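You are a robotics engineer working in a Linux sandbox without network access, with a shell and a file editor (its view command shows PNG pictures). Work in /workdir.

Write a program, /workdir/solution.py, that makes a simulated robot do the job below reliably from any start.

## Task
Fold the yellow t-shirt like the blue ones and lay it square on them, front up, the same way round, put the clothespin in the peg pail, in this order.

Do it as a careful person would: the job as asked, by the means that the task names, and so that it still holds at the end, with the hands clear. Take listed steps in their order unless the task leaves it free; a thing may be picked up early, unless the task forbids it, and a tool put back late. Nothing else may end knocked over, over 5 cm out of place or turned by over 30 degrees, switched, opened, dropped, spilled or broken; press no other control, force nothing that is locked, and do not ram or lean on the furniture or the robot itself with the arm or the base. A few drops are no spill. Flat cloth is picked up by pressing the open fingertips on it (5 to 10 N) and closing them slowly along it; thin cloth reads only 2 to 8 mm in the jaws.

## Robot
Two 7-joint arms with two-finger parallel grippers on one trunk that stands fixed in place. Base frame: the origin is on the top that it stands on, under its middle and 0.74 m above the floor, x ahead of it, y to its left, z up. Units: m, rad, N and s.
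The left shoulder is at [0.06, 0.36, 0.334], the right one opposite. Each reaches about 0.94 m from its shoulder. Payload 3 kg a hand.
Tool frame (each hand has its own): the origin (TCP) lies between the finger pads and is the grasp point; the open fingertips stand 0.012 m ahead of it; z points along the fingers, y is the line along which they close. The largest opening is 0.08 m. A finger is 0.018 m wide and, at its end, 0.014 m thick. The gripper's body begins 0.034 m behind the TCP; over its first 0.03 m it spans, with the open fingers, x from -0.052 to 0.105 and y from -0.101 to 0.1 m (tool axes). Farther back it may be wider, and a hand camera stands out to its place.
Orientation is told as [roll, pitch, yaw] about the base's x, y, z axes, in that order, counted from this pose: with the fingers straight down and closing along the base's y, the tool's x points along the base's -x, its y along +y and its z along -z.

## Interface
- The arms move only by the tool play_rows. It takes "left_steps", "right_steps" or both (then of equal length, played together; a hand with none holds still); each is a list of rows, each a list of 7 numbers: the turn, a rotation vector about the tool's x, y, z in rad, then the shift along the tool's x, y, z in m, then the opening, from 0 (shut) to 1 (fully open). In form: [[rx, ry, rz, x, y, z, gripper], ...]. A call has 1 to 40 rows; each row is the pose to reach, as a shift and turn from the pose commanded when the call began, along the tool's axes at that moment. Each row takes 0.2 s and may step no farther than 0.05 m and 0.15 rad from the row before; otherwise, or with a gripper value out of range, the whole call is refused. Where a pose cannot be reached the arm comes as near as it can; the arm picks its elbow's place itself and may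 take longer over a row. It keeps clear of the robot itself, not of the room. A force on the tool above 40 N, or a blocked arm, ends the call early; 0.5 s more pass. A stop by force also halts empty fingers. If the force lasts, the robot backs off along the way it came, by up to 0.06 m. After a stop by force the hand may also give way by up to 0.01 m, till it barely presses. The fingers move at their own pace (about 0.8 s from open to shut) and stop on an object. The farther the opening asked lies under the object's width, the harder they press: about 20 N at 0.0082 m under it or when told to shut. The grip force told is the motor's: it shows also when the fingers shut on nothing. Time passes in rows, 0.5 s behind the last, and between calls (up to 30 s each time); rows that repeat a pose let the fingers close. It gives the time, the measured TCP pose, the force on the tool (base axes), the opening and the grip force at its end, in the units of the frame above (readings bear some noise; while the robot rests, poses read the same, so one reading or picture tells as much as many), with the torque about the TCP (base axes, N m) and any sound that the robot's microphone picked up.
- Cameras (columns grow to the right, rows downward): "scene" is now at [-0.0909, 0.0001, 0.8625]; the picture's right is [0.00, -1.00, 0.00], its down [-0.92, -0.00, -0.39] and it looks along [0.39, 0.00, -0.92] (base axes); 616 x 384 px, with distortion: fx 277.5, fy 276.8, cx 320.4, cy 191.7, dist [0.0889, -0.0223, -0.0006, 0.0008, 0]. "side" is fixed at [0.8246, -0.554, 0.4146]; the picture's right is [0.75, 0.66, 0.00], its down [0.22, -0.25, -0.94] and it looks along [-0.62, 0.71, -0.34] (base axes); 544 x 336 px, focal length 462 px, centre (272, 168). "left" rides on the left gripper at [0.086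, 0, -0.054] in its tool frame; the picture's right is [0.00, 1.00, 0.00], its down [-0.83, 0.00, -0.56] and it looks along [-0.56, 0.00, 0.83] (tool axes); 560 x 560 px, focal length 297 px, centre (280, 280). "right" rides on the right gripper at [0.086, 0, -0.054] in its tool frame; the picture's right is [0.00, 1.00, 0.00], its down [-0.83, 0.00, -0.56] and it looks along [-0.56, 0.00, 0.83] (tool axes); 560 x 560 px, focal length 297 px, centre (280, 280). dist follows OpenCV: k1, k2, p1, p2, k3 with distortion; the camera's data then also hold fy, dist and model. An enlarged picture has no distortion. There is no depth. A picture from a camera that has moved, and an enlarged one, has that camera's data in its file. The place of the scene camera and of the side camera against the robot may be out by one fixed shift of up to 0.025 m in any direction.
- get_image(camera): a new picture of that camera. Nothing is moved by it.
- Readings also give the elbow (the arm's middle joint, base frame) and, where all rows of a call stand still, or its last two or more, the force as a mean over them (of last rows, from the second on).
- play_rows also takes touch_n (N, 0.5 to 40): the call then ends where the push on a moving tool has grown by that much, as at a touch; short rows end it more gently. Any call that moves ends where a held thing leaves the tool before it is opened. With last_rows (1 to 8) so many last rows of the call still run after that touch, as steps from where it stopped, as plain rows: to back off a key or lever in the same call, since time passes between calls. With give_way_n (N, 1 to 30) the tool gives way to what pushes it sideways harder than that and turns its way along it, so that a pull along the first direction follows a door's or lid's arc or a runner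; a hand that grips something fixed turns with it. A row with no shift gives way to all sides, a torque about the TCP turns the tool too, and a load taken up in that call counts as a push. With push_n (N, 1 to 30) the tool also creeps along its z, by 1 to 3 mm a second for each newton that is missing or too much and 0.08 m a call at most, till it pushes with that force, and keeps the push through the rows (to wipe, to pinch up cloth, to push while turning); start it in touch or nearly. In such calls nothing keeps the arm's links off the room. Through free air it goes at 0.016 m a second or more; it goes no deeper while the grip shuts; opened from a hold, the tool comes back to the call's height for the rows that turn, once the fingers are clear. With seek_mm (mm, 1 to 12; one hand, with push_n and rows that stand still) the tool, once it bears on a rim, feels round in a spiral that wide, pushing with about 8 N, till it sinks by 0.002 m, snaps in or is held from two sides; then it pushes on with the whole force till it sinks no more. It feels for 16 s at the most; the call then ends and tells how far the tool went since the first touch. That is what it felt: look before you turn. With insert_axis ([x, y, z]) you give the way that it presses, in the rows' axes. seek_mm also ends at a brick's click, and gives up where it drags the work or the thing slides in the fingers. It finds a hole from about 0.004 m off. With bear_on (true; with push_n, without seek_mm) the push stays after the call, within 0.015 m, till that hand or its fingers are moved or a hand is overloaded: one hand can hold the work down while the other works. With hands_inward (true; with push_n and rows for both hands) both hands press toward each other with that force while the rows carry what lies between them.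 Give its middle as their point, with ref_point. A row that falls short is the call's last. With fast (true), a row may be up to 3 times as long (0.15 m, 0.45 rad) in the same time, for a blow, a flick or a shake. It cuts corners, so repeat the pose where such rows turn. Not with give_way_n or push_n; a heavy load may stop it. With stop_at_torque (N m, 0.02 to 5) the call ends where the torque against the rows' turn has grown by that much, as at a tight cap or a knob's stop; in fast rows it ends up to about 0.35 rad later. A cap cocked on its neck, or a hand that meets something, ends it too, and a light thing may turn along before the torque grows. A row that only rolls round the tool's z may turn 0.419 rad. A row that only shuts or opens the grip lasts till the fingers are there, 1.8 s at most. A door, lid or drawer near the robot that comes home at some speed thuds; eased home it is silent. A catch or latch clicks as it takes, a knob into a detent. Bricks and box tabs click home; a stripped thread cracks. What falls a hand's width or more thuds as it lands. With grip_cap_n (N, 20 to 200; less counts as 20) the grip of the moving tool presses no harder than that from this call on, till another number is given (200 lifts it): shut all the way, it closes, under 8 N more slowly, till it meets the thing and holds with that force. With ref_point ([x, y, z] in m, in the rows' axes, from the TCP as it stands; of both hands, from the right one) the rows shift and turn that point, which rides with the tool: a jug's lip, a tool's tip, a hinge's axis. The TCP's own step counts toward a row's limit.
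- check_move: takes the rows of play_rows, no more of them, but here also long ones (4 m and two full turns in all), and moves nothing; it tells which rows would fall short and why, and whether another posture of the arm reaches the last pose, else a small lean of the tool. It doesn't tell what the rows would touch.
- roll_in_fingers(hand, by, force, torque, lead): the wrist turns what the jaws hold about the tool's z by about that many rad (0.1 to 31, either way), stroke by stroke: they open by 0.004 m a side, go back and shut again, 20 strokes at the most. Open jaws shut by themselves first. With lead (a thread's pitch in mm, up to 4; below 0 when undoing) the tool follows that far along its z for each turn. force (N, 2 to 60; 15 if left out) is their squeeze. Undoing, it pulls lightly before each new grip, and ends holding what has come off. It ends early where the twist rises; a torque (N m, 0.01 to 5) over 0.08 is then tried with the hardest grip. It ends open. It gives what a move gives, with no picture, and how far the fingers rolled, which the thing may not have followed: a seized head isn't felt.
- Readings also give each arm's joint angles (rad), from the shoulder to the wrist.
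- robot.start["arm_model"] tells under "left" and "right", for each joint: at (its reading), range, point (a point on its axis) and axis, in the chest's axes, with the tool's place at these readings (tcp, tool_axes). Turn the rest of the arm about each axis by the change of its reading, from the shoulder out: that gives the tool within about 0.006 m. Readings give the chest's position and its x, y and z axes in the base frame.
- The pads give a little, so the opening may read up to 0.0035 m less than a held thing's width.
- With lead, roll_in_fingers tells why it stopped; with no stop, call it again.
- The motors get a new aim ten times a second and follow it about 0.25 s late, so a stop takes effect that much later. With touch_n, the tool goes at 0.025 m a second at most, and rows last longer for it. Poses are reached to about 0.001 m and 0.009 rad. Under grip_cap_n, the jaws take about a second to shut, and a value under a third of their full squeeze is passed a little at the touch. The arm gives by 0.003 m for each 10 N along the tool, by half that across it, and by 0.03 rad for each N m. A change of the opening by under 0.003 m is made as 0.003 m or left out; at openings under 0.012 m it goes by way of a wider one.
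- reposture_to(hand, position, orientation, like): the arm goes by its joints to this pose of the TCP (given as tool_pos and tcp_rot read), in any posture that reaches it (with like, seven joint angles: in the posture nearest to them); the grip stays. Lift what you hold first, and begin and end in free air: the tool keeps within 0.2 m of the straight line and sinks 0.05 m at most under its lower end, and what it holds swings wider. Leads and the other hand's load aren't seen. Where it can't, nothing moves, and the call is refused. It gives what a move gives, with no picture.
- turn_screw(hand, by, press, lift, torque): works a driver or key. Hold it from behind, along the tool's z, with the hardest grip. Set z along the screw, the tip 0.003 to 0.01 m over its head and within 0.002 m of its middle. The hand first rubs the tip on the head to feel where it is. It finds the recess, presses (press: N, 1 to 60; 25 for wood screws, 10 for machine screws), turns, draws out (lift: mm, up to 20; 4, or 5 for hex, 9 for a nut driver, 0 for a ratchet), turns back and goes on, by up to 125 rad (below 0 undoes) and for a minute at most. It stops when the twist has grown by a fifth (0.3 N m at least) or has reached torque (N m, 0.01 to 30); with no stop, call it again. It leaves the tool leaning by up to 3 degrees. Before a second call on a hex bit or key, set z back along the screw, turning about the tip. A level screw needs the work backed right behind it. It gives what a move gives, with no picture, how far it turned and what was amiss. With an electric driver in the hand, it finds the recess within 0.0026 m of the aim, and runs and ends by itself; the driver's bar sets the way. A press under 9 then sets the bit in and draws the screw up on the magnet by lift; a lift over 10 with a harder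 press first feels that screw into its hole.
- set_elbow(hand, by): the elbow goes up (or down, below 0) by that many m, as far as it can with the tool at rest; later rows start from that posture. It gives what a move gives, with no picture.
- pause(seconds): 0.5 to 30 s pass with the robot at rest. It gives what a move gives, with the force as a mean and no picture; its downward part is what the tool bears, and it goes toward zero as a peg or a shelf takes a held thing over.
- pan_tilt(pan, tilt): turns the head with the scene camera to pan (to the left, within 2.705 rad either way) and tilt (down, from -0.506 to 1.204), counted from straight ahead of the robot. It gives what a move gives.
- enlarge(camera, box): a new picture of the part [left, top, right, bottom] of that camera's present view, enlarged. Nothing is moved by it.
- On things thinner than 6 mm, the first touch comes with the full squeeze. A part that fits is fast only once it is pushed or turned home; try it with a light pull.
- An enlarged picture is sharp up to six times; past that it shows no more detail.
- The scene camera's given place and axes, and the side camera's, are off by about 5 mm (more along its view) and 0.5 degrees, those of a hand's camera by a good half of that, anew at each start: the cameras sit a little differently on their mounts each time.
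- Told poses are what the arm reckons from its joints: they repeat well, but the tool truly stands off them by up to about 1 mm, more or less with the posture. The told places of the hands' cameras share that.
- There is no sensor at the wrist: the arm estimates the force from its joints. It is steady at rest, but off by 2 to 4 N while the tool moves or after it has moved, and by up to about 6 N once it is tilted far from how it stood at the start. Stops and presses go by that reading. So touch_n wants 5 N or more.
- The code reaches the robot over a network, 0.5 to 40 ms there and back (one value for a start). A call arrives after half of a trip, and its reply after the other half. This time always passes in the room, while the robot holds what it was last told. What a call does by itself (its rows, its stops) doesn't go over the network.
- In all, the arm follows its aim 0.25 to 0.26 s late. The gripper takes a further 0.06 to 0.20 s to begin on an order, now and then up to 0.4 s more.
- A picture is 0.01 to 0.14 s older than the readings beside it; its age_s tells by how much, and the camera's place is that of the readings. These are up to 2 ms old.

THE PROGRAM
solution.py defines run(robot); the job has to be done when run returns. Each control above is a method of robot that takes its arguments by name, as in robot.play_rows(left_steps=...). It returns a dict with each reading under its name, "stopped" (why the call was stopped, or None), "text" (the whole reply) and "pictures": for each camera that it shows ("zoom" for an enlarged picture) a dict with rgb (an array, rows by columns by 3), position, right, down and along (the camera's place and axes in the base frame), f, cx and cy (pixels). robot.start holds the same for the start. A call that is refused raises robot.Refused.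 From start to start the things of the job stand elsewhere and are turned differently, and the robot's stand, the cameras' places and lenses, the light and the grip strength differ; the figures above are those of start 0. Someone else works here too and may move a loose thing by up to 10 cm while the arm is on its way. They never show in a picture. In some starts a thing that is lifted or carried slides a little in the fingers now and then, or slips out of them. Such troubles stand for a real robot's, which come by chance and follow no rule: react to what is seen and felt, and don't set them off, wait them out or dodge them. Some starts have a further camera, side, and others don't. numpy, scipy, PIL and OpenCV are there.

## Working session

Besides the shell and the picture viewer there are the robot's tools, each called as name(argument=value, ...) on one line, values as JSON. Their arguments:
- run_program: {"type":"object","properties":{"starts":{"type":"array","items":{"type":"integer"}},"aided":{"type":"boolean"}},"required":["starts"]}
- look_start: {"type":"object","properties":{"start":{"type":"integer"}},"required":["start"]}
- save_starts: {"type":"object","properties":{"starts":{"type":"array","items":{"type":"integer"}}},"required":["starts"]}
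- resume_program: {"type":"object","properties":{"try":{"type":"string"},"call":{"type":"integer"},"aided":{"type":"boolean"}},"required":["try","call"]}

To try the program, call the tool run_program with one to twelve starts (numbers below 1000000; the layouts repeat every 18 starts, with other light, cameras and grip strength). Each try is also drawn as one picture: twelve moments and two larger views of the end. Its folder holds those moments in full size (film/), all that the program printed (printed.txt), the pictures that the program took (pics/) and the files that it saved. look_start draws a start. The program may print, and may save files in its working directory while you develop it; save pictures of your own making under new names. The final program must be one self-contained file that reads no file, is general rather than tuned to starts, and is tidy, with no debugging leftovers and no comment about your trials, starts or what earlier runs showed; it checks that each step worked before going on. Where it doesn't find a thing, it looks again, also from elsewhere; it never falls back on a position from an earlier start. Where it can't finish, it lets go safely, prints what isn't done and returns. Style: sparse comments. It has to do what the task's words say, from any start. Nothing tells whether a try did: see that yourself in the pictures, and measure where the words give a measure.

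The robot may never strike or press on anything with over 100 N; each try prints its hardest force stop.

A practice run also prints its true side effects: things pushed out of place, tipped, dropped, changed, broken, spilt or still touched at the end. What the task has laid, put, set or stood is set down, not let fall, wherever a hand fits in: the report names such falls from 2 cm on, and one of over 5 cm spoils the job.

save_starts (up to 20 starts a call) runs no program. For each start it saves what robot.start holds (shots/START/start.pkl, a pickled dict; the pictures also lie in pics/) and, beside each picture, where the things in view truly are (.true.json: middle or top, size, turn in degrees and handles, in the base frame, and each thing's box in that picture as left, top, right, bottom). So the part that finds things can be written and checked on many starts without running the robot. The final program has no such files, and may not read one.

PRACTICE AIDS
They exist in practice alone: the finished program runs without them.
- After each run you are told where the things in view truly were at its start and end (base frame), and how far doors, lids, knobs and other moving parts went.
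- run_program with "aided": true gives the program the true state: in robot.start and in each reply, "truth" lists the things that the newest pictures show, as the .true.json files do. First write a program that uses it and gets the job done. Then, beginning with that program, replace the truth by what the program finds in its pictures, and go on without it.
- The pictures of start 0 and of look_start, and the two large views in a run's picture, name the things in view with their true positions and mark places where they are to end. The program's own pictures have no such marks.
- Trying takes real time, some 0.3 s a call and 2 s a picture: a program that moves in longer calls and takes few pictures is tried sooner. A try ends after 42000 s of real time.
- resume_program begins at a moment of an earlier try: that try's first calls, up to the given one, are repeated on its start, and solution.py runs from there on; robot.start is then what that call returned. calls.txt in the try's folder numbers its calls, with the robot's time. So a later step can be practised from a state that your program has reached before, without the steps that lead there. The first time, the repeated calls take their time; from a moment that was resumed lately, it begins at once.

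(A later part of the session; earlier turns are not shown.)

```bash
cd /workdir/dev; cat src/e_fold.py
```

```text
# The shirt

STANCES = (0.07, 0.28), (0.074, 0.31), (0.078, 0.34), (0.082, 0.37)  # half the hands' distance, and their lean apart
OPEN_SINGLE = (0, 0, 0.016), (0.012, 0.003, 0.032), (0.027, 0.02, 0.032)
OPEN_COLLAR = (0, 0, 0.02), (0.012, 0.003, 0.02), (0.035, 0.008, 0.02), (0.04, 0.03, 0.02)
OPEN_BUNDLE = (0, 0, 0.022), (0.016, 0.003, 0.045), (0.038, 0.02, 0.045)


def corner(mask, frame, direction, distance):
    """The point that lies farthest in the direction (u, w) and still the distance inside the cloth."""
    points = frame.local(GRID[inset(mask, distance)])
    reach = points @ direction
    return points[reach > reach.max() - 0.003 * np.linalg.norm(direction)].mean(0)


def side_by_side(frame, u, w, z, lean, tilt=0.0, opening=0.0):
    """Both hands closing along u and leaning apart; a tilt above 0 lowers the finger that is ahead."""
    u, z = np.broadcast_to(u, 2), np.broadcast_to(z, 2)
    poses = pair(frame.at(u[0], w[0], z[0]), frame.at(u[1], w[1], z[1]), frame.angle + np.pi / 2, (-lean, -lean), opening)
    poses[:, 3] = np.multiply(tilt, (-1, 1))
    return poses


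class Folding:
    def __init__(self, arms, room):
        self.arms, self.room, self.force = arms, room, 7

    def first_reached(self, plans):
        """The first plan whose way, its first item, both arms can follow; failing that, the last."""
        for plan in plans:
            if self.arms.reaches(plan[0]):
                break
        return plan

    def approach(self, poses):
        self.arms.visit(within_reach(shifted(poses, 0.16 * UP), 0.3, least=0.29))

    def take(self, poses, mask, z):
        """Comes down on the cloth, if it still lies as the mask has it, and pinches it with both hands."""
        arms = self.arms
        arms.go([within_reach(shifted(poses, height * UP), 0, least=least) for height, least in ((0.09, 0.28), (0.05, 0.26))])
        if has_moved(mask, arms.views(z), "yellow"):
            raise Failed("the shirt was moved")
        arms.go([shifted(poses, height * UP) for height in (0.025, 0.008, 0)], slack=0.01)
        arms.pinch(self.force)
        snap(self, "pinched")
        if not all(arms.holds(hand, 0.0012) for hand in HANDS):
            self.force = 9
            raise Failed("a hand didn't get hold of the shirt")

    def ends(self, shoulder, hem, axis=None, pitch=(0.0, 0.0), opening=0.0):
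        """Poses for the hand at the shoulder and the hand at the hem."""
        axis = None if axis is None else axis + (np.pi if self.order == 1 else 0)
        poses = pair(*[shoulder, hem][::self.order], axis, pitch[::self.order], opening)
        return np.array([leaned(hand, pose) for hand, pose in zip(HANDS, poses)])

    def look_along(self, w, z):
        return self.arms.look(self.strip.at(self.length / 2, w), self.strip.angle + (np.pi if self.order == 1 else 0), z)

    def turn_over(self):
        """Lifts the shirt by one fold line, so that this side falls to its back, and lays it front down."""
        arms, room = self.arms, self.room
        shirt, mask, free = room.survey()
        strip, side, self.order = choose_place(shirt, free, room.obstacles(), clearance(room.pile.mask))
        self.strip, self.side, self.length = strip, side, shirt.length
        top = edge(shirt.points, 0, -1, side * HALF - 0.006, side * HALF + 0.006) + 0.02
        bottom = shirt.length - 0.02
        grasp = self.ends(shirt.frame.at(top, side * HALF, 0.019), shirt.frame.at(bottom, side * HALF, 0.019),
                          pitch=(0.15, 0.0), opening=0.036)
        grasp[:, 2] += 0.004 * np.abs(grasp[:, 4])
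        self.approach(grasp)
        self.take(grasp, mask, 0.003)

        def over(near, far, z):
            slack = bottom - top - np.sqrt((bottom - top) ** 2 - (near - far) ** 2)
            return self.ends(strip.at(top, side * near, z), strip.at(bottom - slack, side * far, z), pitch=grasp[::self.order, 4])

        held, inward = arms.poses(), np.append(-side * 0.02 * shirt.frame.axes[1], 0)
        lifted = [within_reach(shifted(held, inward + up * UP), near) for up, near in ((0.08, 0.25), (0.22, 0.3), (0.365, 0.31))]
        arms.go(lifted, step=0.04)
        arms.go(swing(arms.poses(), over(shirt.span + 0.015, shirt.half + 0.04, 0.375)), step=0.04)
        arms.go([over(shirt.span - 0.03, shirt.half + 0.04, 0.325), over(shirt.half + 0.025, shirt.half + 0.025, 0.28),
                 over(shirt.half - 0.025, shirt.half - 0.025, 0.24)], step=0.025)
        arms.go([over(0.02 - HALF, 0.02 - HALF, 0.045), over(-HALF - 0.005, -HALF - 0.005, 0.023)], step=0.03)
        arms.let_go(-side * strip.axes[1], OPEN_SINGLE)

    def fold_side(self):
        """Folds the other side and its sleeve over onto the back."""
        arms, side, length = self.arms, self.side, self.length
        views = self.look_along(side * 0.04, 0.003)
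        mask, strip = cloth_in(views), self.strip
        show("turned", self, mask, views, strip)
        if not 0.095 < area(mask) < 0.14 or min(area(view.red & mask) for view in views) > 0.001:
            raise Failed("the shirt doesn't lie front down with one side folded in")
        for _ in range(2):
            line = border(strip.local(GRID[mask]), 1, -side, 0.05, length - 0.03)
            strip = strip.moved(length / 2, np.median(line[:, 1]) + side * HALF, slope(line, 1)).moved(-length / 2, 0)
        self.strip = strip
        sleeve, hem = corner(mask, strip, np.array([0.15, side]), 0.02), corner(mask, strip, np.array([1, side]), 0.02)
        note("side", sleeve=sleeve, hem=hem, area=area(mask))
        grasp = self.ends(strip.at(*sleeve, 0.019), strip.at(*hem, 0.019), strip.angle, opening=0.034)
        self.approach(grasp)
        self.take(grasp, mask, 0.003)

        def at(point, turn):
            radius = side * point[1] - HALF
            reach = radius * np.cos(turn) + 0.012 * turn / np.pi
            return strip.at(point[0], side * (HALF + reach), 0.017 + 0.7 * radius * np.sin(turn) + 0.008 * turn / np.pi)

        turns = np.linspace(0, np.pi, 9)[1:]
        arms.go([self.ends(at(sleeve, turn), at(hem, turn), strip.angle, grasp[::self.order, 4]) for turn in turns], step=0.03)
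        arms.let_go(-side * strip.axes[1], OPEN_SINGLE)

    def fold_half(self):
        """Folds the collar's half onto the hem's."""
        arms = self.arms
        views = self.look_along(0, 0.005)
        mask, frame = cloth_in(views), self.strip.moved(self.length / 2, 0, np.pi)
        for _ in range(2):
            sides = [border(frame.local(GRID[mask]), 1, sign, -0.18, 0.18) for sign in (1, -1)]
            frame = frame.moved(0, np.mean([np.median(side[:, 1]) for side in sides]), np.mean([slope(side, 1) for side in sides]))
        show("strip", self, mask, views, frame)
        points = frame.local(GRID[mask])
        if not 0.75 < area(mask) / (2 * HALF * self.length) < 1.2:
            raise Failed("the shirt's sides aren't folded in")
        ends = points[:, 0].max(), points[:, 0].min()
        upper, lower = (np.mean([edge(points, 1, sign, low, low + 0.04) for sign in (1, -1)]) for low in (ends[0] - 0.07, ends[1] + 0.02))

        def plan(spread, lean):
            w = np.array([spread, -spread])
            start = np.array([edge(points, 0, 1, one - 0.01, one + 0.01) for one in upper + w]) - 0.024
            goal = np.array([edge(points, 0, -1, one - 0.01, one + 0.01) for one in lower + w]) + VAR["land"]
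            note("half", upper=upper, lower=lower, start=start, goal=goal, area=area(mask))
            way = [side_by_side(frame, start, upper + w, 0.022, lean, 0.1, 0.032)]
            for turn in np.linspace(0, np.pi, 11)[1:]:
                share = (1 - np.cos(turn)) / 2
                z = 0.018 + 0.3 * (start - goal).mean() * np.sin(turn) + 0.012 * share
                way.append(side_by_side(frame, start + share * (goal - start), upper + share * (lower - upper) + w, z, lean, 0.1 * (1 - share)))
            return way[:4] + [within_reach(poses, 0) for poses in way[4:-1]] + way[-1:],

        self.approach(plan(*STANCES[1])[0][0])
        way, = self.first_reached(plan(*stance) for stance in STANCES)
        self.take(way[0], mask, 0.005)
        arms.go(way[1:], step=0.035)
        snap(self, "half over")
        arms.let_go(-frame.axes[0], VAR["collar"])
        self.bundle = frame.moved(ends[1] + self.length / 4, 0)

    def laying(self, bundle, hang, spread, lean, skew=0.0, nearer=0.0, short=0.0):
        """The way from above the pile's far end to its collar end; the last three spare the right arm some reach."""
        pile = self.room.pile.frame
        pile = Frame(pile.origin - nearer * unit(heading(from_foot("right", pile.origin))), pile.angle)
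        w = np.array([spread, -spread])
        drop = hang * np.cos(skew) + (bundle.width / 2 + w) * np.sin(skew)
        way = []
        for out, up in ((1, 1.25), (1, 1), (0.79, 0.87), (0.42, 0.55), (0.1, 0.22), (0, 0)):
            u, z = bundle.length / 2 - hang + short * (1 - out) + out * drop * np.cos(skew), PILE_TOP + 0.014 + np.maximum(up * drop, VAR["height"])
            poses = side_by_side(pile, u, w - out * drop * np.sin(skew), z, lean, VAR["tilt"] * (1 - out))
            poses[:, 5] -= out * skew
            way.append([leaned(hand, pose, (-0.85, -lean), (-0.5, 0.5)) for hand, pose in zip(HANDS, poses)])
        return np.array(way)

    def lay_on_pile(self):
        """Lifts the folded shirt by all layers of its open end and lays it on the pile, the fold first."""
        arms, room = self.arms, self.room
        room.pile = find_pile(arms.look(room.pile.frame.origin, room.pile.frame.angle + np.pi / 2, PILE_TOP - 0.004))
        views = arms.look(self.bundle.origin, self.bundle.angle + np.pi / 2, 0.01)
        bundle = Box(cloth_in(views), self.bundle.angle)
        self.bundle = frame = bundle.frame
        show("bundle", self, bundle.mask, views, frame)
        note("bundle", length=bundle.length, width=bundle.width)
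        if abs(bundle.length - room.pile.length) > 0.05 or abs(bundle.width - room.pile.width) > 0.04:
            raise Failed("the folded shirt isn't of the blue ones' size")
        pleat = VAR["pleat"]

        def plan(spread, lean):
            w = np.array([spread, -spread])
            outer = np.array([edge(bundle.points, 0, -1, one - 0.008, one + 0.008) for one in w]).mean() - 0.003
            return [side_by_side(frame, outer + pleat / 2, w, 0.028, lean, -0.12, pleat)], spread, lean, outer

        self.approach(plan(*STANCES[1])[0][0])
        (grasp,), spread, lean, outer = self.first_reached(plan(*stance) for stance in STANCES)
        self.take(grasp, bundle.mask, 0.01)
        hang, w = bundle.length / 2 - outer - pleat + 0.015, (spread, -spread)
        peel = [within_reach(side_by_side(frame, outer + ahead, w, z, lean), 0) for ahead, z in ((0.055, 0.07), (0.1, 0.11))]
        arms.go(peel, step=0.03)
        local, hems = frame.local(GRID), []
        for view, sign in zip(arms.views(0.004), (1, -1)):
            zone = (np.abs(local[..., 0] - outer - 0.025) < 0.045) & (np.abs(sign * local[..., 1] - 0.07) < 0.012)
            note("peel", cloth=view.yellow[zone].mean(), table=view.table[zone].mean())
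            if view.yellow[zone].mean() > VAR["behind"]:
                hems.append(outer + 0.07 - 0.09 * view.yellow[zone].mean())
        snap(self, "peel")
        if hems:
            back = np.mean(hems) + VAR["land"]
            arms.go([side_by_side(frame, back + ahead, w, z, lean) for ahead, z in ((0.015, 0.065), (0, 0.03))], step=0.03)
            arms.let_go(-frame.axes[0], VAR["collar"])
            raise Failed("the lower layers stayed behind")
        lift = [within_reach(side_by_side(frame, outer + pleat + share * hang, w, z, lean)) for share, z in ((0.6, 0.015 + hang), (0.75, 0.29))]
        carry = swing(lift[-1], within_reach(self.laying(bundle, hang, spread, lean)[0]))
        note("carry", ok=arms.reaches(lift + carry))
        arms.go(lift, step=0.035)
        arms.go(carry, step=0.04)
        snap(self, "above pile")
        views = arms.views(PILE_TOP - 0.004)
        if has_moved(room.pile.mask, views, "blue"):
            room.pile = find_pile(views)
        tries = sorted(itertools.product((0, 0.1, 0.2, 0.3), (0, 0.004, 0.008, 0.012), (0, 0.008, 0.016)), key=lambda one: one @ np.array([1, 22, 15]))
        ways = [self.laying(bundle, hang, spread, lean, *one) for one in tries]
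        beyond = np.array([overreach("right", way[1:, 1]).max() for way in ways])
        note("lay", first=tries[np.flatnonzero(beyond < beyond.min() + 0.003)[0]], beyond=beyond.min())
        ways = [way for way, far in zip(ways, beyond) if far < beyond.min() + 0.003][:3]
        way = next((way for way in ways if arms.reaches([within_reach(way[0], 0), *way[1:]])), ways[0])
        arms.go([within_reach(way[0], 0), *way[1:]], step=0.025)
        snap(self, "on pile")
        arms.let_go(-room.pile.frame.axes[0], VAR["bundle"])

    def check_pile(self):
        pile = self.room.pile
        views = self.arms.look(pile.frame.origin, pile.frame.angle + np.pi / 2, PILE_TOP + 0.012)
        laid = Box(cloth_in(views), pile.frame.angle)
        show("laid", self, laid.mask, views, pile.frame)
        note("laid", length=laid.length, width=laid.width, off=pile.frame.local(laid.frame.origin), turn=np.degrees(laid.frame.angle - pile.frame.angle), pile=np.array([pile.length, pile.width]))
```

```bash
cd /workdir/dev; cat src/d_arms.py src/d_room.py
```

```text
# Moving. A pose is [x, y, z, roll, pitch, yaw, opening]; a pitch above 0 leans the wrist away from the hand's camera.

def axes_of(pose):
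    return Rotation.from_euler("xyz", pose[..., 3:6]).as_matrix() * [-1.0, 1.0, -1.0]


def from_foot(hand, point):
    return point[:2] - SHOULDER[hand][:2]


def pose_at(hand, point, yaw, pitch=0.0, opening=0.0, roll=0.0):
    """The yaw is counted so that the way to it stays within the last joint's range."""
    middle = heading(from_foot(hand, point)) + (-0.8 if hand == "left" else 0.8)
    return np.array([*point, roll, pitch, wrap(yaw, middle), opening])


def overreach(hand, pose, least=0.236):
    """How far the wrist joint lies beyond the arm's reach, or (below 0) too close to the shoulder."""
    along = axes_of(pose)[..., 2]
    offset = pose[..., :3] - 0.207 * along - SHOULDER[hand]
    length = np.hypot(np.sum(offset * along, -1), np.linalg.norm(np.cross(offset, along), axis=-1) - 0.088)
    return length - np.clip(length, least, 0.705)


def leaned(hand, pose, pitches=(-0.3, 0.6), rolls=(0.0, 0.0)):
    """The pose, leaned as little as the arm's reach demands."""
    tries = np.tile(pose, (1 + 11 * 31, 1))
    tries[1:, 3:5] = list(itertools.product(np.linspace(*rolls, 11), np.linspace(*pitches, 31)))
    return tries[np.argmin(50 * np.abs(overreach(hand, tries)) + np.sum((tries - pose) ** 2, 1))]


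def pair(left, right, axis=None, pitch=(0.0, 0.0), opening=0.0):
    """Poses for both hands that close across the axis from the right to the left one, cameras outward."""
    axis = heading(left - right) if axis is None else axis
    return np.array([pose_at("left", left, axis + np.pi, pitch[0], opening),
                     pose_at("right", right, axis, pitch[1], opening)])


def shifted(poses, by, opening=None):
    poses = np.array(poses)
    poses[..., :3] += by
    if opening is not None:
        poses[..., 6] = opening
    return poses


def within_reach(poses, near=0.31, hands=HANDS, least=0.236):
    """The poses shifted alike until none is close to its arm's foot, folded up or at full stretch."""
    for _ in range(8):
        for index, hand in enumerate(hands):
            offset, beyond = from_foot(hand, poses[index]), overreach(hand, poses[index], least)
            push = -beyond if beyond > 0 else max(near - np.linalg.norm(offset), -beyond)
            poses = shifted(poses, np.append(push * unit(heading(offset)), 0))
    return poses


def swing(start, goal):
    """The way between two pairs of poses on which the hands circle each other and keep off the arms' feet."""
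    lines = [poses[0, :2] - poses[1, :2] for poses in (start, goal)]
    angles, lengths = [wrap(heading(line), np.pi / 2) for line in lines], np.linalg.norm(lines, axis=1)
    radii = [[np.linalg.norm(from_foot(hand, pose)) for hand, pose in zip(HANDS, poses)] for poses in (start, goal)]
    count, way = 2 + int(max(abs(angles[1] - angles[0]) / 0.25, np.abs(goal - start)[:, :2].max() / 0.08)), []
    for share in np.linspace(0, 1, count + 1)[1:-1]:
        poses = start + share * (goal - start)
        arm = np.interp(share, (0, 1), lengths) / 2 * unit(np.interp(share, (0, 1), angles))
        poses[:, :2] = poses[:, :2].mean(0) + [arm, -arm]
        near = np.interp(share, (0, 0.3, 0.7, 1), (min(*radii[0], 0.33), 0.33, 0.33, min(*radii[1], 0.33)))
        way.append(within_reach(poses, near))
    return way + [goal]


class Arms:
    """A way is a list of points to go through, each of them a pose for every hand named."""

    def __init__(self, robot):
        self.robot, self.state, self.errors = robot, robot.start, (Failed, robot.Refused)
        self.opening = {hand: min(JAWS, self.state[hand + "_opening"]) for hand in HANDS}

    def pose(self, hand):
        roll, pitch, yaw = self.state[hand + "_tcp_rot"]
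        return pose_at(hand, np.array(self.state[hand + "_tool_pos"]), yaw, pitch, self.opening[hand], roll)

    def poses(self, hands=HANDS):
        return np.array([self.pose(hand) for hand in hands])

    def holds(self, hand, thickness):
        return self.opening[hand] == 0 and self.state[hand + "_opening"] > thickness

    def holds_cloth(self):
        return all(self.holds(hand, 0.0012) and np.linalg.norm(self.state[hand + "_contact_force"]) < 15 for hand in HANDS)

    def picture(self, camera):
        return self.robot.get_image(camera=camera)["pictures"][camera]

    def views(self, z):
        return [View(self.picture(hand), z) for hand in HANDS]

    def filled(self, way, hands, step=0.045, turn=0.12):
        dense = [self.poses(hands)]
        for goal in np.reshape(way, (len(way), len(hands), 7)):
            start = dense[-1]
            change = goal - start
            count = max(np.linalg.norm(change[:, :3], axis=1).max() / step, np.abs(change[:, 3:6]).sum(1).max() / turn)
            for share in np.linspace(0, 1, int(np.ceil(max(count - 0.05, 1))) + 1)[1:]:
                dense.append(np.column_stack([(start + share * change)[:, :6], goal[:, 6]]))
        return np.array(dense[1:])

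    def rows(self, dense, hands):
        steps = {}
        for hand, poses in zip(hands, dense.swapaxes(0, 1)):
            start = self.pose(hand)
            axes = axes_of(start)
            turns = Rotation.from_matrix(axes.T @ axes_of(poses)).as_rotvec()
            grips = np.clip(poses[:, 6] / JAWS, 0, 1)
            steps[hand + "_steps"] = np.column_stack([turns, (poses[:, :3] - start[:3]) @ axes, grips]).tolist()
        return steps

    def reaches(self, way, hands=HANDS):
        dense = self.filled(way, hands)
        dense = dense[np.linspace(0, len(dense) - 1, min(len(dense), 40)).round().astype(int)]
        try:
            text = self.robot.check_move(**self.rows(dense, hands))["text"]
        except self.robot.Refused as refusal:
            note("check refused", text=refusal)
            return False
        note("check", text=text[:170])
        self.text = text
        return "fall short" not in text

    def go(self, way, hands=HANDS, step=0.045, slack=0.05, **options):
        dense, snags = self.filled(way, hands, step), 0
        while len(dense):
            self.state = self.robot.play_rows(**self.rows(dense[:40], hands), **options)
            self.opening.update(zip(hands, dense[:40][-1, :, 6]))
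            trace(self, hands, dense[:40])
            gaps = np.linalg.norm(dense[:40, :, :3] - self.poses(hands)[:, :3], axis=-1).max(1)
            if self.state["stopped"]:
                # Cloth under the fingertips can snag for an instant.
                snags += 1
                if snags > 2 or not self.holds_cloth():
                    raise Failed(f"a move was stopped: {self.state['stopped']}")
                dense = dense[np.argmin(gaps):]
            elif gaps[-1] > slack:
                raise Failed("a hand didn't get where it should")
            else:
                dense = dense[40:]
            if len(dense):
                dense = self.filled(dense, hands, step)

    def home(self):
        """Raises the empty hands and brings the arms back to their first posture, which unwinds them."""
        for hand in HANDS:
            pose = self.pose(hand)
            with suppress(*self.errors):
                self.go([within_reach([shifted(pose, max(0.2 - pose[2], 0) * UP)], 0, [hand])], [hand])
        start, away = self.robot.start, list(HANDS)
        for hand in HANDS * 2:
            if hand in away:
                with suppress(self.robot.Refused):
                    self.state = self.robot.reposture_to(hand=hand, position=start[hand + "_tool_pos"],
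                                                         orientation=start[hand + "_tcp_rot"], like=start[hand + "_joint angles"])
                    away.remove(hand)
                    trace(self, HANDS, None)

    def visit(self, goal):
        """Takes the empty hands to the poses, by way of home if an arm is wound up or wouldn't get there."""
        joints = np.abs([self.state[hand + "_joint angles"] for hand in HANDS])
        if joints[:, [0, 2, 4]].max() > 1.9 or not self.reaches(swing(self.poses(), goal)):
            note("home")
            self.home()
        self.go(swing(self.poses(), goal), slack=0.1)

    def sweep(self, bearings, turn=0.0, hands=HANDS):
        """Raises the open hands and brings them round their arms' feet; with a turn of pi their cameras look back."""
        start = shifted(self.poses(hands), 0, 0.036)
        start[:, 2] = np.maximum(start[:, 2], 0.38)
        way = [within_reach(start, 0, hands)]
        for share in np.linspace(0.2, 1, 5):
            way.append([])
            for hand, pose, bearing in zip(hands, way[0], bearings):
                goal = pose_at(hand, np.append(SHOULDER[hand][:2] + 0.48 * unit(bearing), 0.38), bearing + turn, opening=0.036)
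                offset, between = from_foot(hand, pose), pose + share * (goal - pose)
                radius, angle = (now + share * (then - now) for now, then in ((np.linalg.norm(offset), 0.48), (heading(offset), bearing)))
                between[:2] = SHOULDER[hand][:2] + radius * unit(angle)
                way[-1].append(between)
        self.go(way, hands, slack=0.1)

    def look(self, place, axis, z):
        """Both hands' views of a place, from either side of it."""
        frame = Frame(place, wrap(axis, np.pi / 2))
        self.visit(within_reach(pair(frame.at(0.16, 0, 0.35), frame.at(-0.16, 0, 0.35), opening=0.036)))
        return self.views(z)

    def pinch(self, force):
        """Presses the open fingertips on the cloth and closes them; a tilted hand sinks to keep its lower finger down."""
        steps = {}
        for hand, pose in zip(HANDS, self.poses()):
            sink, opening = float(abs(pose[3]) * pose[6] / 4), float(pose[6] / JAWS)
            steps[hand + "_steps"] = [[0, 0, 0, 0, 0, sink * (1 - share), opening * share] for share in (1, 1, 1, 1, 0.7, 0.4, 0.1, 0)]
        self.state = self.robot.play_rows(**steps, push_n=force)
        self.opening = dict.fromkeys(HANDS, 0.0)
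        trace(self, HANDS, None)
        if self.state["stopped"]:
            self.state = self.robot.play_rows(**{name: [[0] * 7] * 2 for name in steps})
            trace(self, HANDS, None)

    def let_go(self, outward, stages):
        """Opens while drawing the fingers off over the cloth's edge, which smooths it; a stage is (outward, up, opening)."""
        poses = self.poses()
        way = [[leaned(hand, shifted(pose, np.append(ahead * outward, up), opening), pose[4] + [-0.1, 0.1], pose[3] + [-0.3, 0.3])
                for hand, pose in zip(HANDS, poses)] for ahead, up, opening in stages]
        self.go(way + [within_reach(shifted(way[-1], up * UP), 0, least=least) for up, least in ((0.02, 0.25), (0.07, 0.29))], step=0.03)


# What stands where

# Points on the fingertips, and on the gripper's body, its camera and the wrist, in tool axes.
TIPS = np.array([(x, y, 0.012) for x in (-0.009, 0.009) for y in (-0.04, 0, 0.04)])
BODY = np.array([(x, y, z) for x in (-0.032, 0.032) for y in np.linspace(-0.1, 0.1, 11) for z in (-0.034, -0.1)]
                + [(x, y, -0.034) for x in (-0.052, 0.05, 0.07, 0.09, 0.105) for y in (-0.03, 0, 0.03)]
                + [(*0.06 * unit(angle), z) for angle in np.arange(8) * np.pi / 4 for z in (-0.15, -0.25)])
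HAND = np.vstack([TIPS, BODY])


def lowest(pose, heights, shape):
    """The least height of the TCP at which the shape clears the map of heights."""
    offsets = shape @ axes_of(pose).T
    return np.max(lookup(heights, pose[:3] + offsets) - offsets[:, 2])


class Room:
    def __init__(self, arms):
        self.arms, self.scene_error = arms, np.zeros(3)
        self.table = self.pile = self.pail = self.open_spot = None

    def scene(self):
        camera = dict(self.arms.picture("scene"))
        camera["position"] = camera["position"] - self.scene_error
        return camera

    def stations(self):
        """Moves the hands from one place to look from to the next."""
        for turn in (np.pi, 0):
            for bearings in ((0.0, 0.3), (0.7, 0.7), (-0.5, -0.4)):
                self.arms.sweep(bearings, turn)
                yield [self.scene()] + [self.arms.picture(hand) for hand in HANDS]

    def survey(self):
        """Gives the flat shirt, its mask and the free part of the table."""
        arms = self.arms
        arms.sweep((0.0, 0.3) if self.table is None else (0.4, 0.0))
        scene = self.scene()
        rough = Shirt(cloth_in([View(scene, 0.003)]))
        views = arms.look(rough.frame.at(0.2, 0), np.pi / 2, 0.003)
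        mask = cloth_in(views)
        shirt = Shirt(mask)
        show("shirt", self, mask, views, shirt.frame)
        self.open_spot = shirt.frame.at(shirt.length / 2, 0)
        error = rough.frame.at(rough.length / 2, 0) - self.open_spot
        if np.linalg.norm(error) < 0.04:
            self.scene_error, scene["position"] = self.scene_error + error, scene["position"] - error
        plain = View(scene, 0)
        self.table = find_table(blob(ndimage.binary_closing(plain.table | mask, iterations=4), mask), shirt.frame.angle)
        self.pile = find_pile([View(scene, PILE_TOP - 0.006)])
        self.pail = find_pail([scene] + [view.camera for view in views], self.on_table(0))
        note("room", table=self.table.origin, angle=np.degrees(self.table.angle), pail=self.pail, error=error)
        free = ndimage.binary_closing(np.any([view.table for view in views + [plain]], 0) | mask, iterations=2)
        return shirt, mask, free & blob(free, mask) & self.on_table(0) & (self.obstacles() > 0)

    def on_table(self, margin):
        ahead = self.table.local(GRID)[..., 0]
        return (ahead < margin) & (ahead > -TABLE_DEPTH - margin)

    def obstacles(self):
        """Each cell's distance from the robot's feet and the pail."""
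        return FROM_ROBOT if self.pail is None else np.minimum(FROM_ROBOT, distance_from(self.pail) - PAIL_RADIUS - 0.01)

    def heights(self):
        """What a hand has to stay above: the wall behind the table, the pile with the shirt on it, and the pail."""
        heights = np.zeros(GRID.shape[:2])
        if self.table is not None:
            heights[self.table.local(GRID)[..., 0] < -TABLE_DEPTH - 0.025] = 0.3
        if self.pile is not None:
            heights[clearance(self.pile.mask) < 0.025] = PILE_TOP + 0.03
        if self.pail is not None:
            heights[distance_from(self.pail) < PAIL_RADIUS + 0.012] = PAIL_TOP + 0.004
        return heights

    def withdraw(self):
        """Sets down whatever the hands hold, opens them and takes them back to where they began."""
        arms = self.arms
        poses, holding = arms.poses(), [arms.holds(hand, 0.0012) for hand in HANDS]
        low = [lowest(pose, self.heights(), HAND) + 0.006 for pose in poses]
        poses[holding, 2] = np.minimum(poses[:, 2], low)[holding]
        if any(holding):
            with suppress(*arms.errors):
                arms.go([poses], touch_n=10)
        with suppress(*arms.errors):
            arms.go([shifted(arms.poses(), 0, 0.034)] * 2)
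        arms.home()
```

```bash
cd /workdir/dev; cat src/b_see.py src/c_plan.py
```

```text
# Seeing

def project(camera, points):
    offset = points - np.asarray(camera["position"])
    depth = offset @ camera["along"]
    x, y = (offset @ camera[axis] / np.maximum(depth, 1e-3) for axis in ("right", "down"))
    r2 = x * x + y * y
    valid = (depth > 0.02) & (r2 < 3)
    if camera.get("dist") is not None:
        k1, k2, p1, p2, k3 = camera["dist"]
        k = 1 + r2 * (k1 + r2 * (k2 + r2 * k3))
        x, y = x * k + 2 * p1 * x * y + p2 * (r2 + 2 * x * x), y * k + p1 * (r2 + 2 * y * y) + 2 * p2 * x * y
    pixels = np.stack([camera["cx"] + camera["f"] * x, camera["cy"] + camera.get("fy", camera["f"]) * y], -1)
    return np.where(valid[..., None], pixels - 0.5, -9.0).astype(np.float32)


class View:
    """A picture laid out on the grid as if all of it lay at height z, sorted by colour."""

    def __init__(self, camera, z):
        self.camera = camera
        pixels = project(camera, np.dstack([GRID, np.full(GRID.shape[:2], z)]))
        picture = cv2.GaussianBlur(camera["rgb"].astype(np.float32), (0, 0), 0.9)
        rows, columns = picture.shape[:2]
        self.past_fingers = pixels[..., 1] < 0.61 * rows
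        self.seen = (pixels.min(-1) > 1) & (pixels[..., 0] < columns - 2) & (pixels[..., 1] < rows - 2)
        red, self.light, blue = cv2.split(np.log(cv2.remap(picture, pixels, None, cv2.INTER_LINEAR) + 3))
        green, warm = self.light - (red + blue) / 2, red - blue
        # The table's own colour takes the colour cast out.
        plain = self.seen & (np.abs(green - 0.16) < 0.09) & (np.abs(warm) < 0.3)
        if plain.sum() > 500:
            green, warm = green - np.median(green[plain]) + 0.14, warm - np.median(warm[plain])
        self.yellow = self.seen & (warm > 0.75) & (green > 0.18) & (red > self.light)
        self.red = self.seen & (warm > 0.6) & (green < -0.12)
        self.cloth = self.seen & (warm > 0.5)
        self.blue = self.seen & (warm < -0.25) & (green > -0.06)
        self.table = self.seen & (np.abs(warm) < 0.25) & (green > 0.06) & (green < 0.4)
        self.wood = self.seen & (warm > 0.27) & (green > -0.1) & (green < 0.16)
        self.pale = self.seen & (np.abs(warm - 0.1) < 0.35) & (green < 0.085)


def blob(mask, weight=None):
    """The connected part of the mask that holds the most weight, with its holes filled."""
    labels, count = ndimage.label(ndimage.binary_opening(mask))
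    if not count:
        return np.zeros_like(mask)
    totals = np.bincount(labels.ravel(), (mask if weight is None else weight).ravel())
    return ndimage.binary_fill_holes(labels == 1 + np.argmax(totals[1:]))


def fuse(views, colour):
    """Where the views on average put a colour; cells that a view can't judge don't count."""
    votes, known = np.zeros((2, *GRID.shape[:2]), np.float32)
    for view in views:
        judged = getattr(view, colour) | view.blue | view.table
        votes += cv2.GaussianBlur(getattr(view, colour).astype(np.float32), (0, 0), 2.5)
        known += cv2.GaussianBlur(judged.astype(np.float32), (0, 0), 2.5)
    anywhere = np.any([getattr(view, colour) for view in views], 0)
    return anywhere & (votes > 0.5 * known)


def cloth_in(views):
    return blob(fuse(views, "cloth"), np.any([view.yellow for view in views], 0))


def area(mask):
    return mask.sum() * CELL ** 2


def inset(mask, distance):
    return ndimage.distance_transform_edt(mask) * CELL > distance


def clearance(mask):
    return (ndimage.distance_transform_edt(~mask) - ndimage.distance_transform_edt(mask)) * CELL


def distance_from(point):
    return np.linalg.norm(GRID - point[:2], axis=-1)


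def has_moved(mask, views, colour):
    """Whether the views show the colour well outside the mask, or the table well inside it."""
    outside, stray = clearance(mask), 0.0
    for view in views:
        wrong = getattr(view, colour) & (outside > 0.014) & (outside < 0.1) | view.table & (outside < -0.014)
        stray += area(ndimage.binary_opening(wrong & view.past_fingers & (distance_from(view.camera["position"]) < 0.25)))
    note("moved?", stray=stray * 1e4)
    return stray > 0.00035


def border(points, axis, sign, low, high):
    """The outermost points to one side, one for each slice from low to high along the other axis."""
    found = []
    for start in np.arange(low, high, 2 * CELL):
        part = points[np.abs(points[:, 1 - axis] - start - CELL) < CELL]
        if len(part):
            found.append(part[np.argmax(sign * part[:, axis])])
    if len(found) < 2:
        raise Failed("the cloth's edge is not where it should be")
    return np.array(found)


def edge(points, axis, sign, low, high):
    return np.median(border(points, axis, sign, low, high)[:, axis])


def slope(line, axis):
    """A robust slope of a border along the given axis against the other one."""
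    half = len(line) // 2
    step = line[half:2 * half] - line[:half]
    return np.median(step[:, axis] / step[:, 1 - axis])


class Shirt:
    """The flat shirt. Its frame lies at the back of the neck, with u toward the hem."""

    def __init__(self, mask):
        points = GRID[mask]
        if area(mask) < 0.08:
            raise Failed("the yellow shirt is not in view")
        middle, sample = points.mean(0), points[::23]

        def symmetry(angle):
            frame = Frame(middle, angle)
            return lookup(mask, frame.origin + frame.local(sample) * [1, -1] @ frame.axes).mean()

        frame = Frame(middle, max(np.radians(np.arange(0, 180, 1.0)), key=symmetry))
        local = frame.local(points)
        if local[np.abs(local[:, 1]) > 0.85 * np.abs(local[:, 1]).max(), 0].mean() > 0:
            frame = frame.moved(0, 0, np.pi)
        for _ in range(2):
            local = frame.local(points)
            hem = edge(local, 0, 1, -0.1, 0.1)
            sides = [border(local, 1, sign, hem - 0.22, hem - 0.02) for sign in (1, -1)]
            turn = (slope(sides[0], 1) + slope(sides[1], 1) - 2 * slope(border(local, 0, 1, -0.13, 0.13), 0)) / 4
            left, right = (np.median(side[:, 1]) for side in sides)
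            frame = frame.moved(edge(local, 0, -1, -0.02, 0.02), (left + right) / 2, turn)
        self.frame, self.points = frame, frame.local(points)
        self.length = edge(self.points, 0, 1, -0.1, 0.1)
        self.half = (left - right) / 2
        self.span = np.abs(self.points[:, 1]).max()


def lookup(image, points):
    index = np.round((points[..., :2] - GRID[0, 0]) / CELL).astype(int)
    return image[np.clip(index[..., 0], 0, image.shape[0] - 1), np.clip(index[..., 1], 0, image.shape[1] - 1)]


class Box:
    """A folded garment: the frame lies in its middle, with u from the collar toward the fold."""

    def __init__(self, mask, angle):
        points = GRID[mask]
        frame = Frame(points.mean(0), angle)
        for _ in range(3):
            local = frame.local(points)
            sides = [border(local, 1, sign, -0.08, 0.08) for sign in (1, -1)]
            far = border(local, 0, 1, -0.065, 0.065)
            left, right = (np.median(side[:, 1]) for side in sides)
            near = np.percentile(border(local, 0, -1, -0.08, 0.08)[:, 0], 25)
            turn = (slope(sides[0], 1) + slope(sides[1], 1) - slope(far, 0)) / 3
            self.length, self.width = np.median(far[:, 0]) - near, left - right
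            frame = frame.moved(near + self.length / 2, (left + right) / 2, turn)
        self.frame, self.mask, self.points = frame, mask, frame.local(points)


def find_pile(views):
    mask = fuse(views, "blue")
    mask = blob(mask, inset(mask, 0.04))
    if not 0.025 < area(mask) < 0.08:
        raise Failed("the blue pile is not in view")
    _, (a, b), degrees = cv2.minAreaRect(GRID[mask].astype(np.float32))
    box = Box(mask, np.radians(degrees if a > b else degrees + 90))
    # The collar's seams make its end the less even one.
    local, lines = box.frame.local(GRID), np.zeros(2)
    for view in views:
        relief = np.abs(ndimage.gaussian_laplace(view.light, 2.0))
        zones = [inset(view.blue, 0.014) & (np.abs(local[..., 1]) < 0.06) & (np.abs(local[..., 0] - end * 0.07) < 0.03)
                 for end in (-1, 1)]
        if min(zone.sum() for zone in zones) > 300:
            lines += [relief[zone].mean() for zone in zones]
    note("pile", lines=lines * 100)
    return Box(mask, box.frame.angle + (np.pi if lines[1] > lines[0] else 0))


def find_table(mask, about):
    """A frame on the table's front edge, which is the longest straight border ahead; u points away from the wall."""
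    rim, bins = GRID[mask & ~inset(mask, 1.5 * CELL)], np.arange(0.25, 1.0, 0.006)
    angles = about + np.radians(np.arange(-45, 45, 0.5))
    counts = np.array([np.histogram(rim @ unit(angle), bins)[0] for angle in angles])
    turn, index = np.unravel_index(np.argmax(counts), counts.shape)
    return Frame((bins[index] + 0.003) * unit(angles[turn]), angles[turn])


def disc_mean(mask, inner, outer):
    span = np.arange(-int(outer / CELL), int(outer / CELL) + 1) * CELL
    radius = np.hypot(*np.meshgrid(span, span))
    kernel = ((radius >= inner) & (radius <= outer)).astype(np.float32)
    return cv2.filter2D(mask.astype(np.float32), -1, kernel / kernel.sum())


def find_pail(cameras, allowed):
    """A pale ring of the rim's size with table around it, where no picture shows anything else."""
    score, elsewise = np.zeros((2, *GRID.shape[:2]), np.float32)
    for view in (View(camera, PAIL_TOP) for camera in cameras):
        known = view.table | view.yellow | view.blue
        inside = disc_mean(view.pale, PAIL_RADIUS - 0.012, PAIL_RADIUS - 0.002) - 2 * disc_mean(view.table, 0, PAIL_RADIUS - 0.002)
        around = disc_mean(known, PAIL_RADIUS + 0.002, PAIL_RADIUS + 0.012)
        score += (inside > 0.4) * (around > 0.35) * np.maximum(inside + around - 1, 0) ** 2 / view.camera["position"][2]
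        elsewise = np.maximum(elsewise, disc_mean(known & ~view.pale, 0, 0.025))
    score *= allowed & (elsewise < 0.6) & (FROM_ROBOT > 0.04)
    best = np.unravel_index(np.argmax(score), score.shape)
    note("pail", at=GRID[best], score=float(score[best]))
    return GRID[best] if score[best] > 0.15 else None


def pin_in_pail(camera, pail):
    return area(View(camera, 0.01).cloth & (distance_from(pail) < 0.045)) > 0.00015


def find_pin(camera, allowed):
    """A wooden thing of the clothespin's size with table around it, as a frame along it."""
    view = View(camera, 0.007)
    labels, count = ndimage.label(ndimage.binary_closing(view.wood | view.cloth, iterations=2))
    sizes, found = np.bincount(labels.ravel(), minlength=count + 1) * CELL ** 2, []
    for label in np.flatnonzero((sizes > 0.0004) & (sizes < 0.002)):
        mask = labels == label
        middle, sides, degrees = cv2.minAreaRect(GRID[mask].astype(np.float32))
        ring = ndimage.binary_dilation(mask, iterations=7) & ~ndimage.binary_dilation(mask, iterations=3)
        misfit = abs(max(sides) - PIN_LENGTH) / 0.016 + max(0.0, min(sides) - 0.016) / 0.014
        note("pin?", at=np.array(middle), sides=np.array(sides), ring=view.table[ring].mean(), allowed=allowed[mask].mean())
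        if misfit < 1 and view.table[ring].mean() > 0.6 and allowed[mask].all():
            found.append((misfit, Frame(middle, np.radians(degrees if sides[0] > sides[1] else degrees + 90))))
    return min(found, key=lambda one: one[0])[1] if found else None

# Choosing where to fold

def arm_gap(hand, own, other):
    """How far, seen from above, the other hand stays from this arm."""
    foot = SHOULDER[hand][:2]
    along = own - foot
    share = np.clip(np.sum((other - foot) * along, -1) / np.sum(along * along, -1), 0, 1)
    return np.linalg.norm(foot + share[..., None] * along - other, axis=-1)


def pair_margins(left, right, tall=None, nearest=0.28, farthest=0.8):
    """The room left, in metres, with the hands at these places; tall is given where they are down at the table."""
    apart = np.linalg.norm(left - right, axis=-1, keepdims=True)
    axis = (left - right) / apart
    across = axis[..., ::-1] * [-1, 1]
    lean = 0.055 * (apart < 0.2) * axis
    margins = []
    for hand, own, other, out in (("left", left, right, 1), ("right", right, left, -1)):
        radius = np.linalg.norm(own + out * lean - SHOULDER[hand][:2], axis=-1)
        margins += [radius - nearest, farthest - radius, arm_gap(hand, own + out * lean, other - out * lean) - 0.19]
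        if tall is not None:
            margins += [lookup(tall, own + part) - 0.03 for part in (0.075 * across, -0.075 * across, 0.08 * out * axis)]
    return margins


def choose_place(shirt, free, tall, low):
    """Where the turned-over shirt is to lie so that both hands can make every fold.

    Gives its frame, the side that is lifted, and the order in which shoulder and hem go to the left and right hand.
    """
    room, spots = clearance(~free), GRID[::5, ::5][free[::5, ::5]]
    end, best = shirt.length, (np.inf,)
    outline = [(u, w) for u in np.linspace(0, end, 5) for w in (-HALF, shirt.half)]
    outline += [(0, 0), (end / 2, 0), (end, 0), (0.09, shirt.span), (0.18, shirt.span - 0.05), (0.04, shirt.span - 0.06)]
    for order in (1, -1):
        for side in (1, -1):
            first = [shirt.frame.at(u, side * HALF)[:2] for u in (0.025, end - 0.02)][::order]
            opening = min(pair_margins(*first, tall, nearest=0.2))
            for angle in -order * np.radians(np.arange(60, 171, 5)):
                axes = Frame((0, 0), angle).axes * [[1], [side]]

                def at(u, w):
                    return spots + np.array([u, w]) @ axes

                def ends(near, far):
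                    return [at(*near), at(*far)][::order]

                margins = [np.full(len(spots), opening)] + [lookup(room, at(u, w)) for u, w in outline]
                margins += pair_margins(*ends((0.025, shirt.span + 0.01), (end - 0.02, shirt.half + 0.035)), nearest=0.25)
                margins += pair_margins(*ends((0.025, -HALF - 0.01), (end - 0.02, -HALF - 0.01)), tall)
                margins += pair_margins(*ends((0.1, shirt.span - 0.03), (end - 0.02, shirt.half - 0.02)), tall)
                margins += pair_margins(at(0.85 * end, -side * (HALF - 0.02)), at(0.85 * end, side * (HALF - 0.02)), nearest=0.3)
                for u in (0.02, end):
                    margins += pair_margins(at(u, -side * (HALF - 0.02)), at(u, side * (HALF - 0.02)), tall, farthest=0.765)
                    margins += [lookup(low, at(u, w * (HALF + 0.065))) - 0.02 for w in (1, -1)]
                risk = np.exp(-np.clip(margins, -0.2, 0.2) / 0.012).sum(0)
                index = np.argmin(risk)
                if risk[index] < best[0]:
                    best = (risk[index], Frame(spots[index], angle), side, order, np.array(margins)[:, index])
    note("plan", risk=best[0], at=best[1].origin, angle=np.degrees(best[1].angle), side=best[2], order=best[3], least=best[4].min(), which=np.argsort(best[4])[:4])
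    return best[1:4]
```

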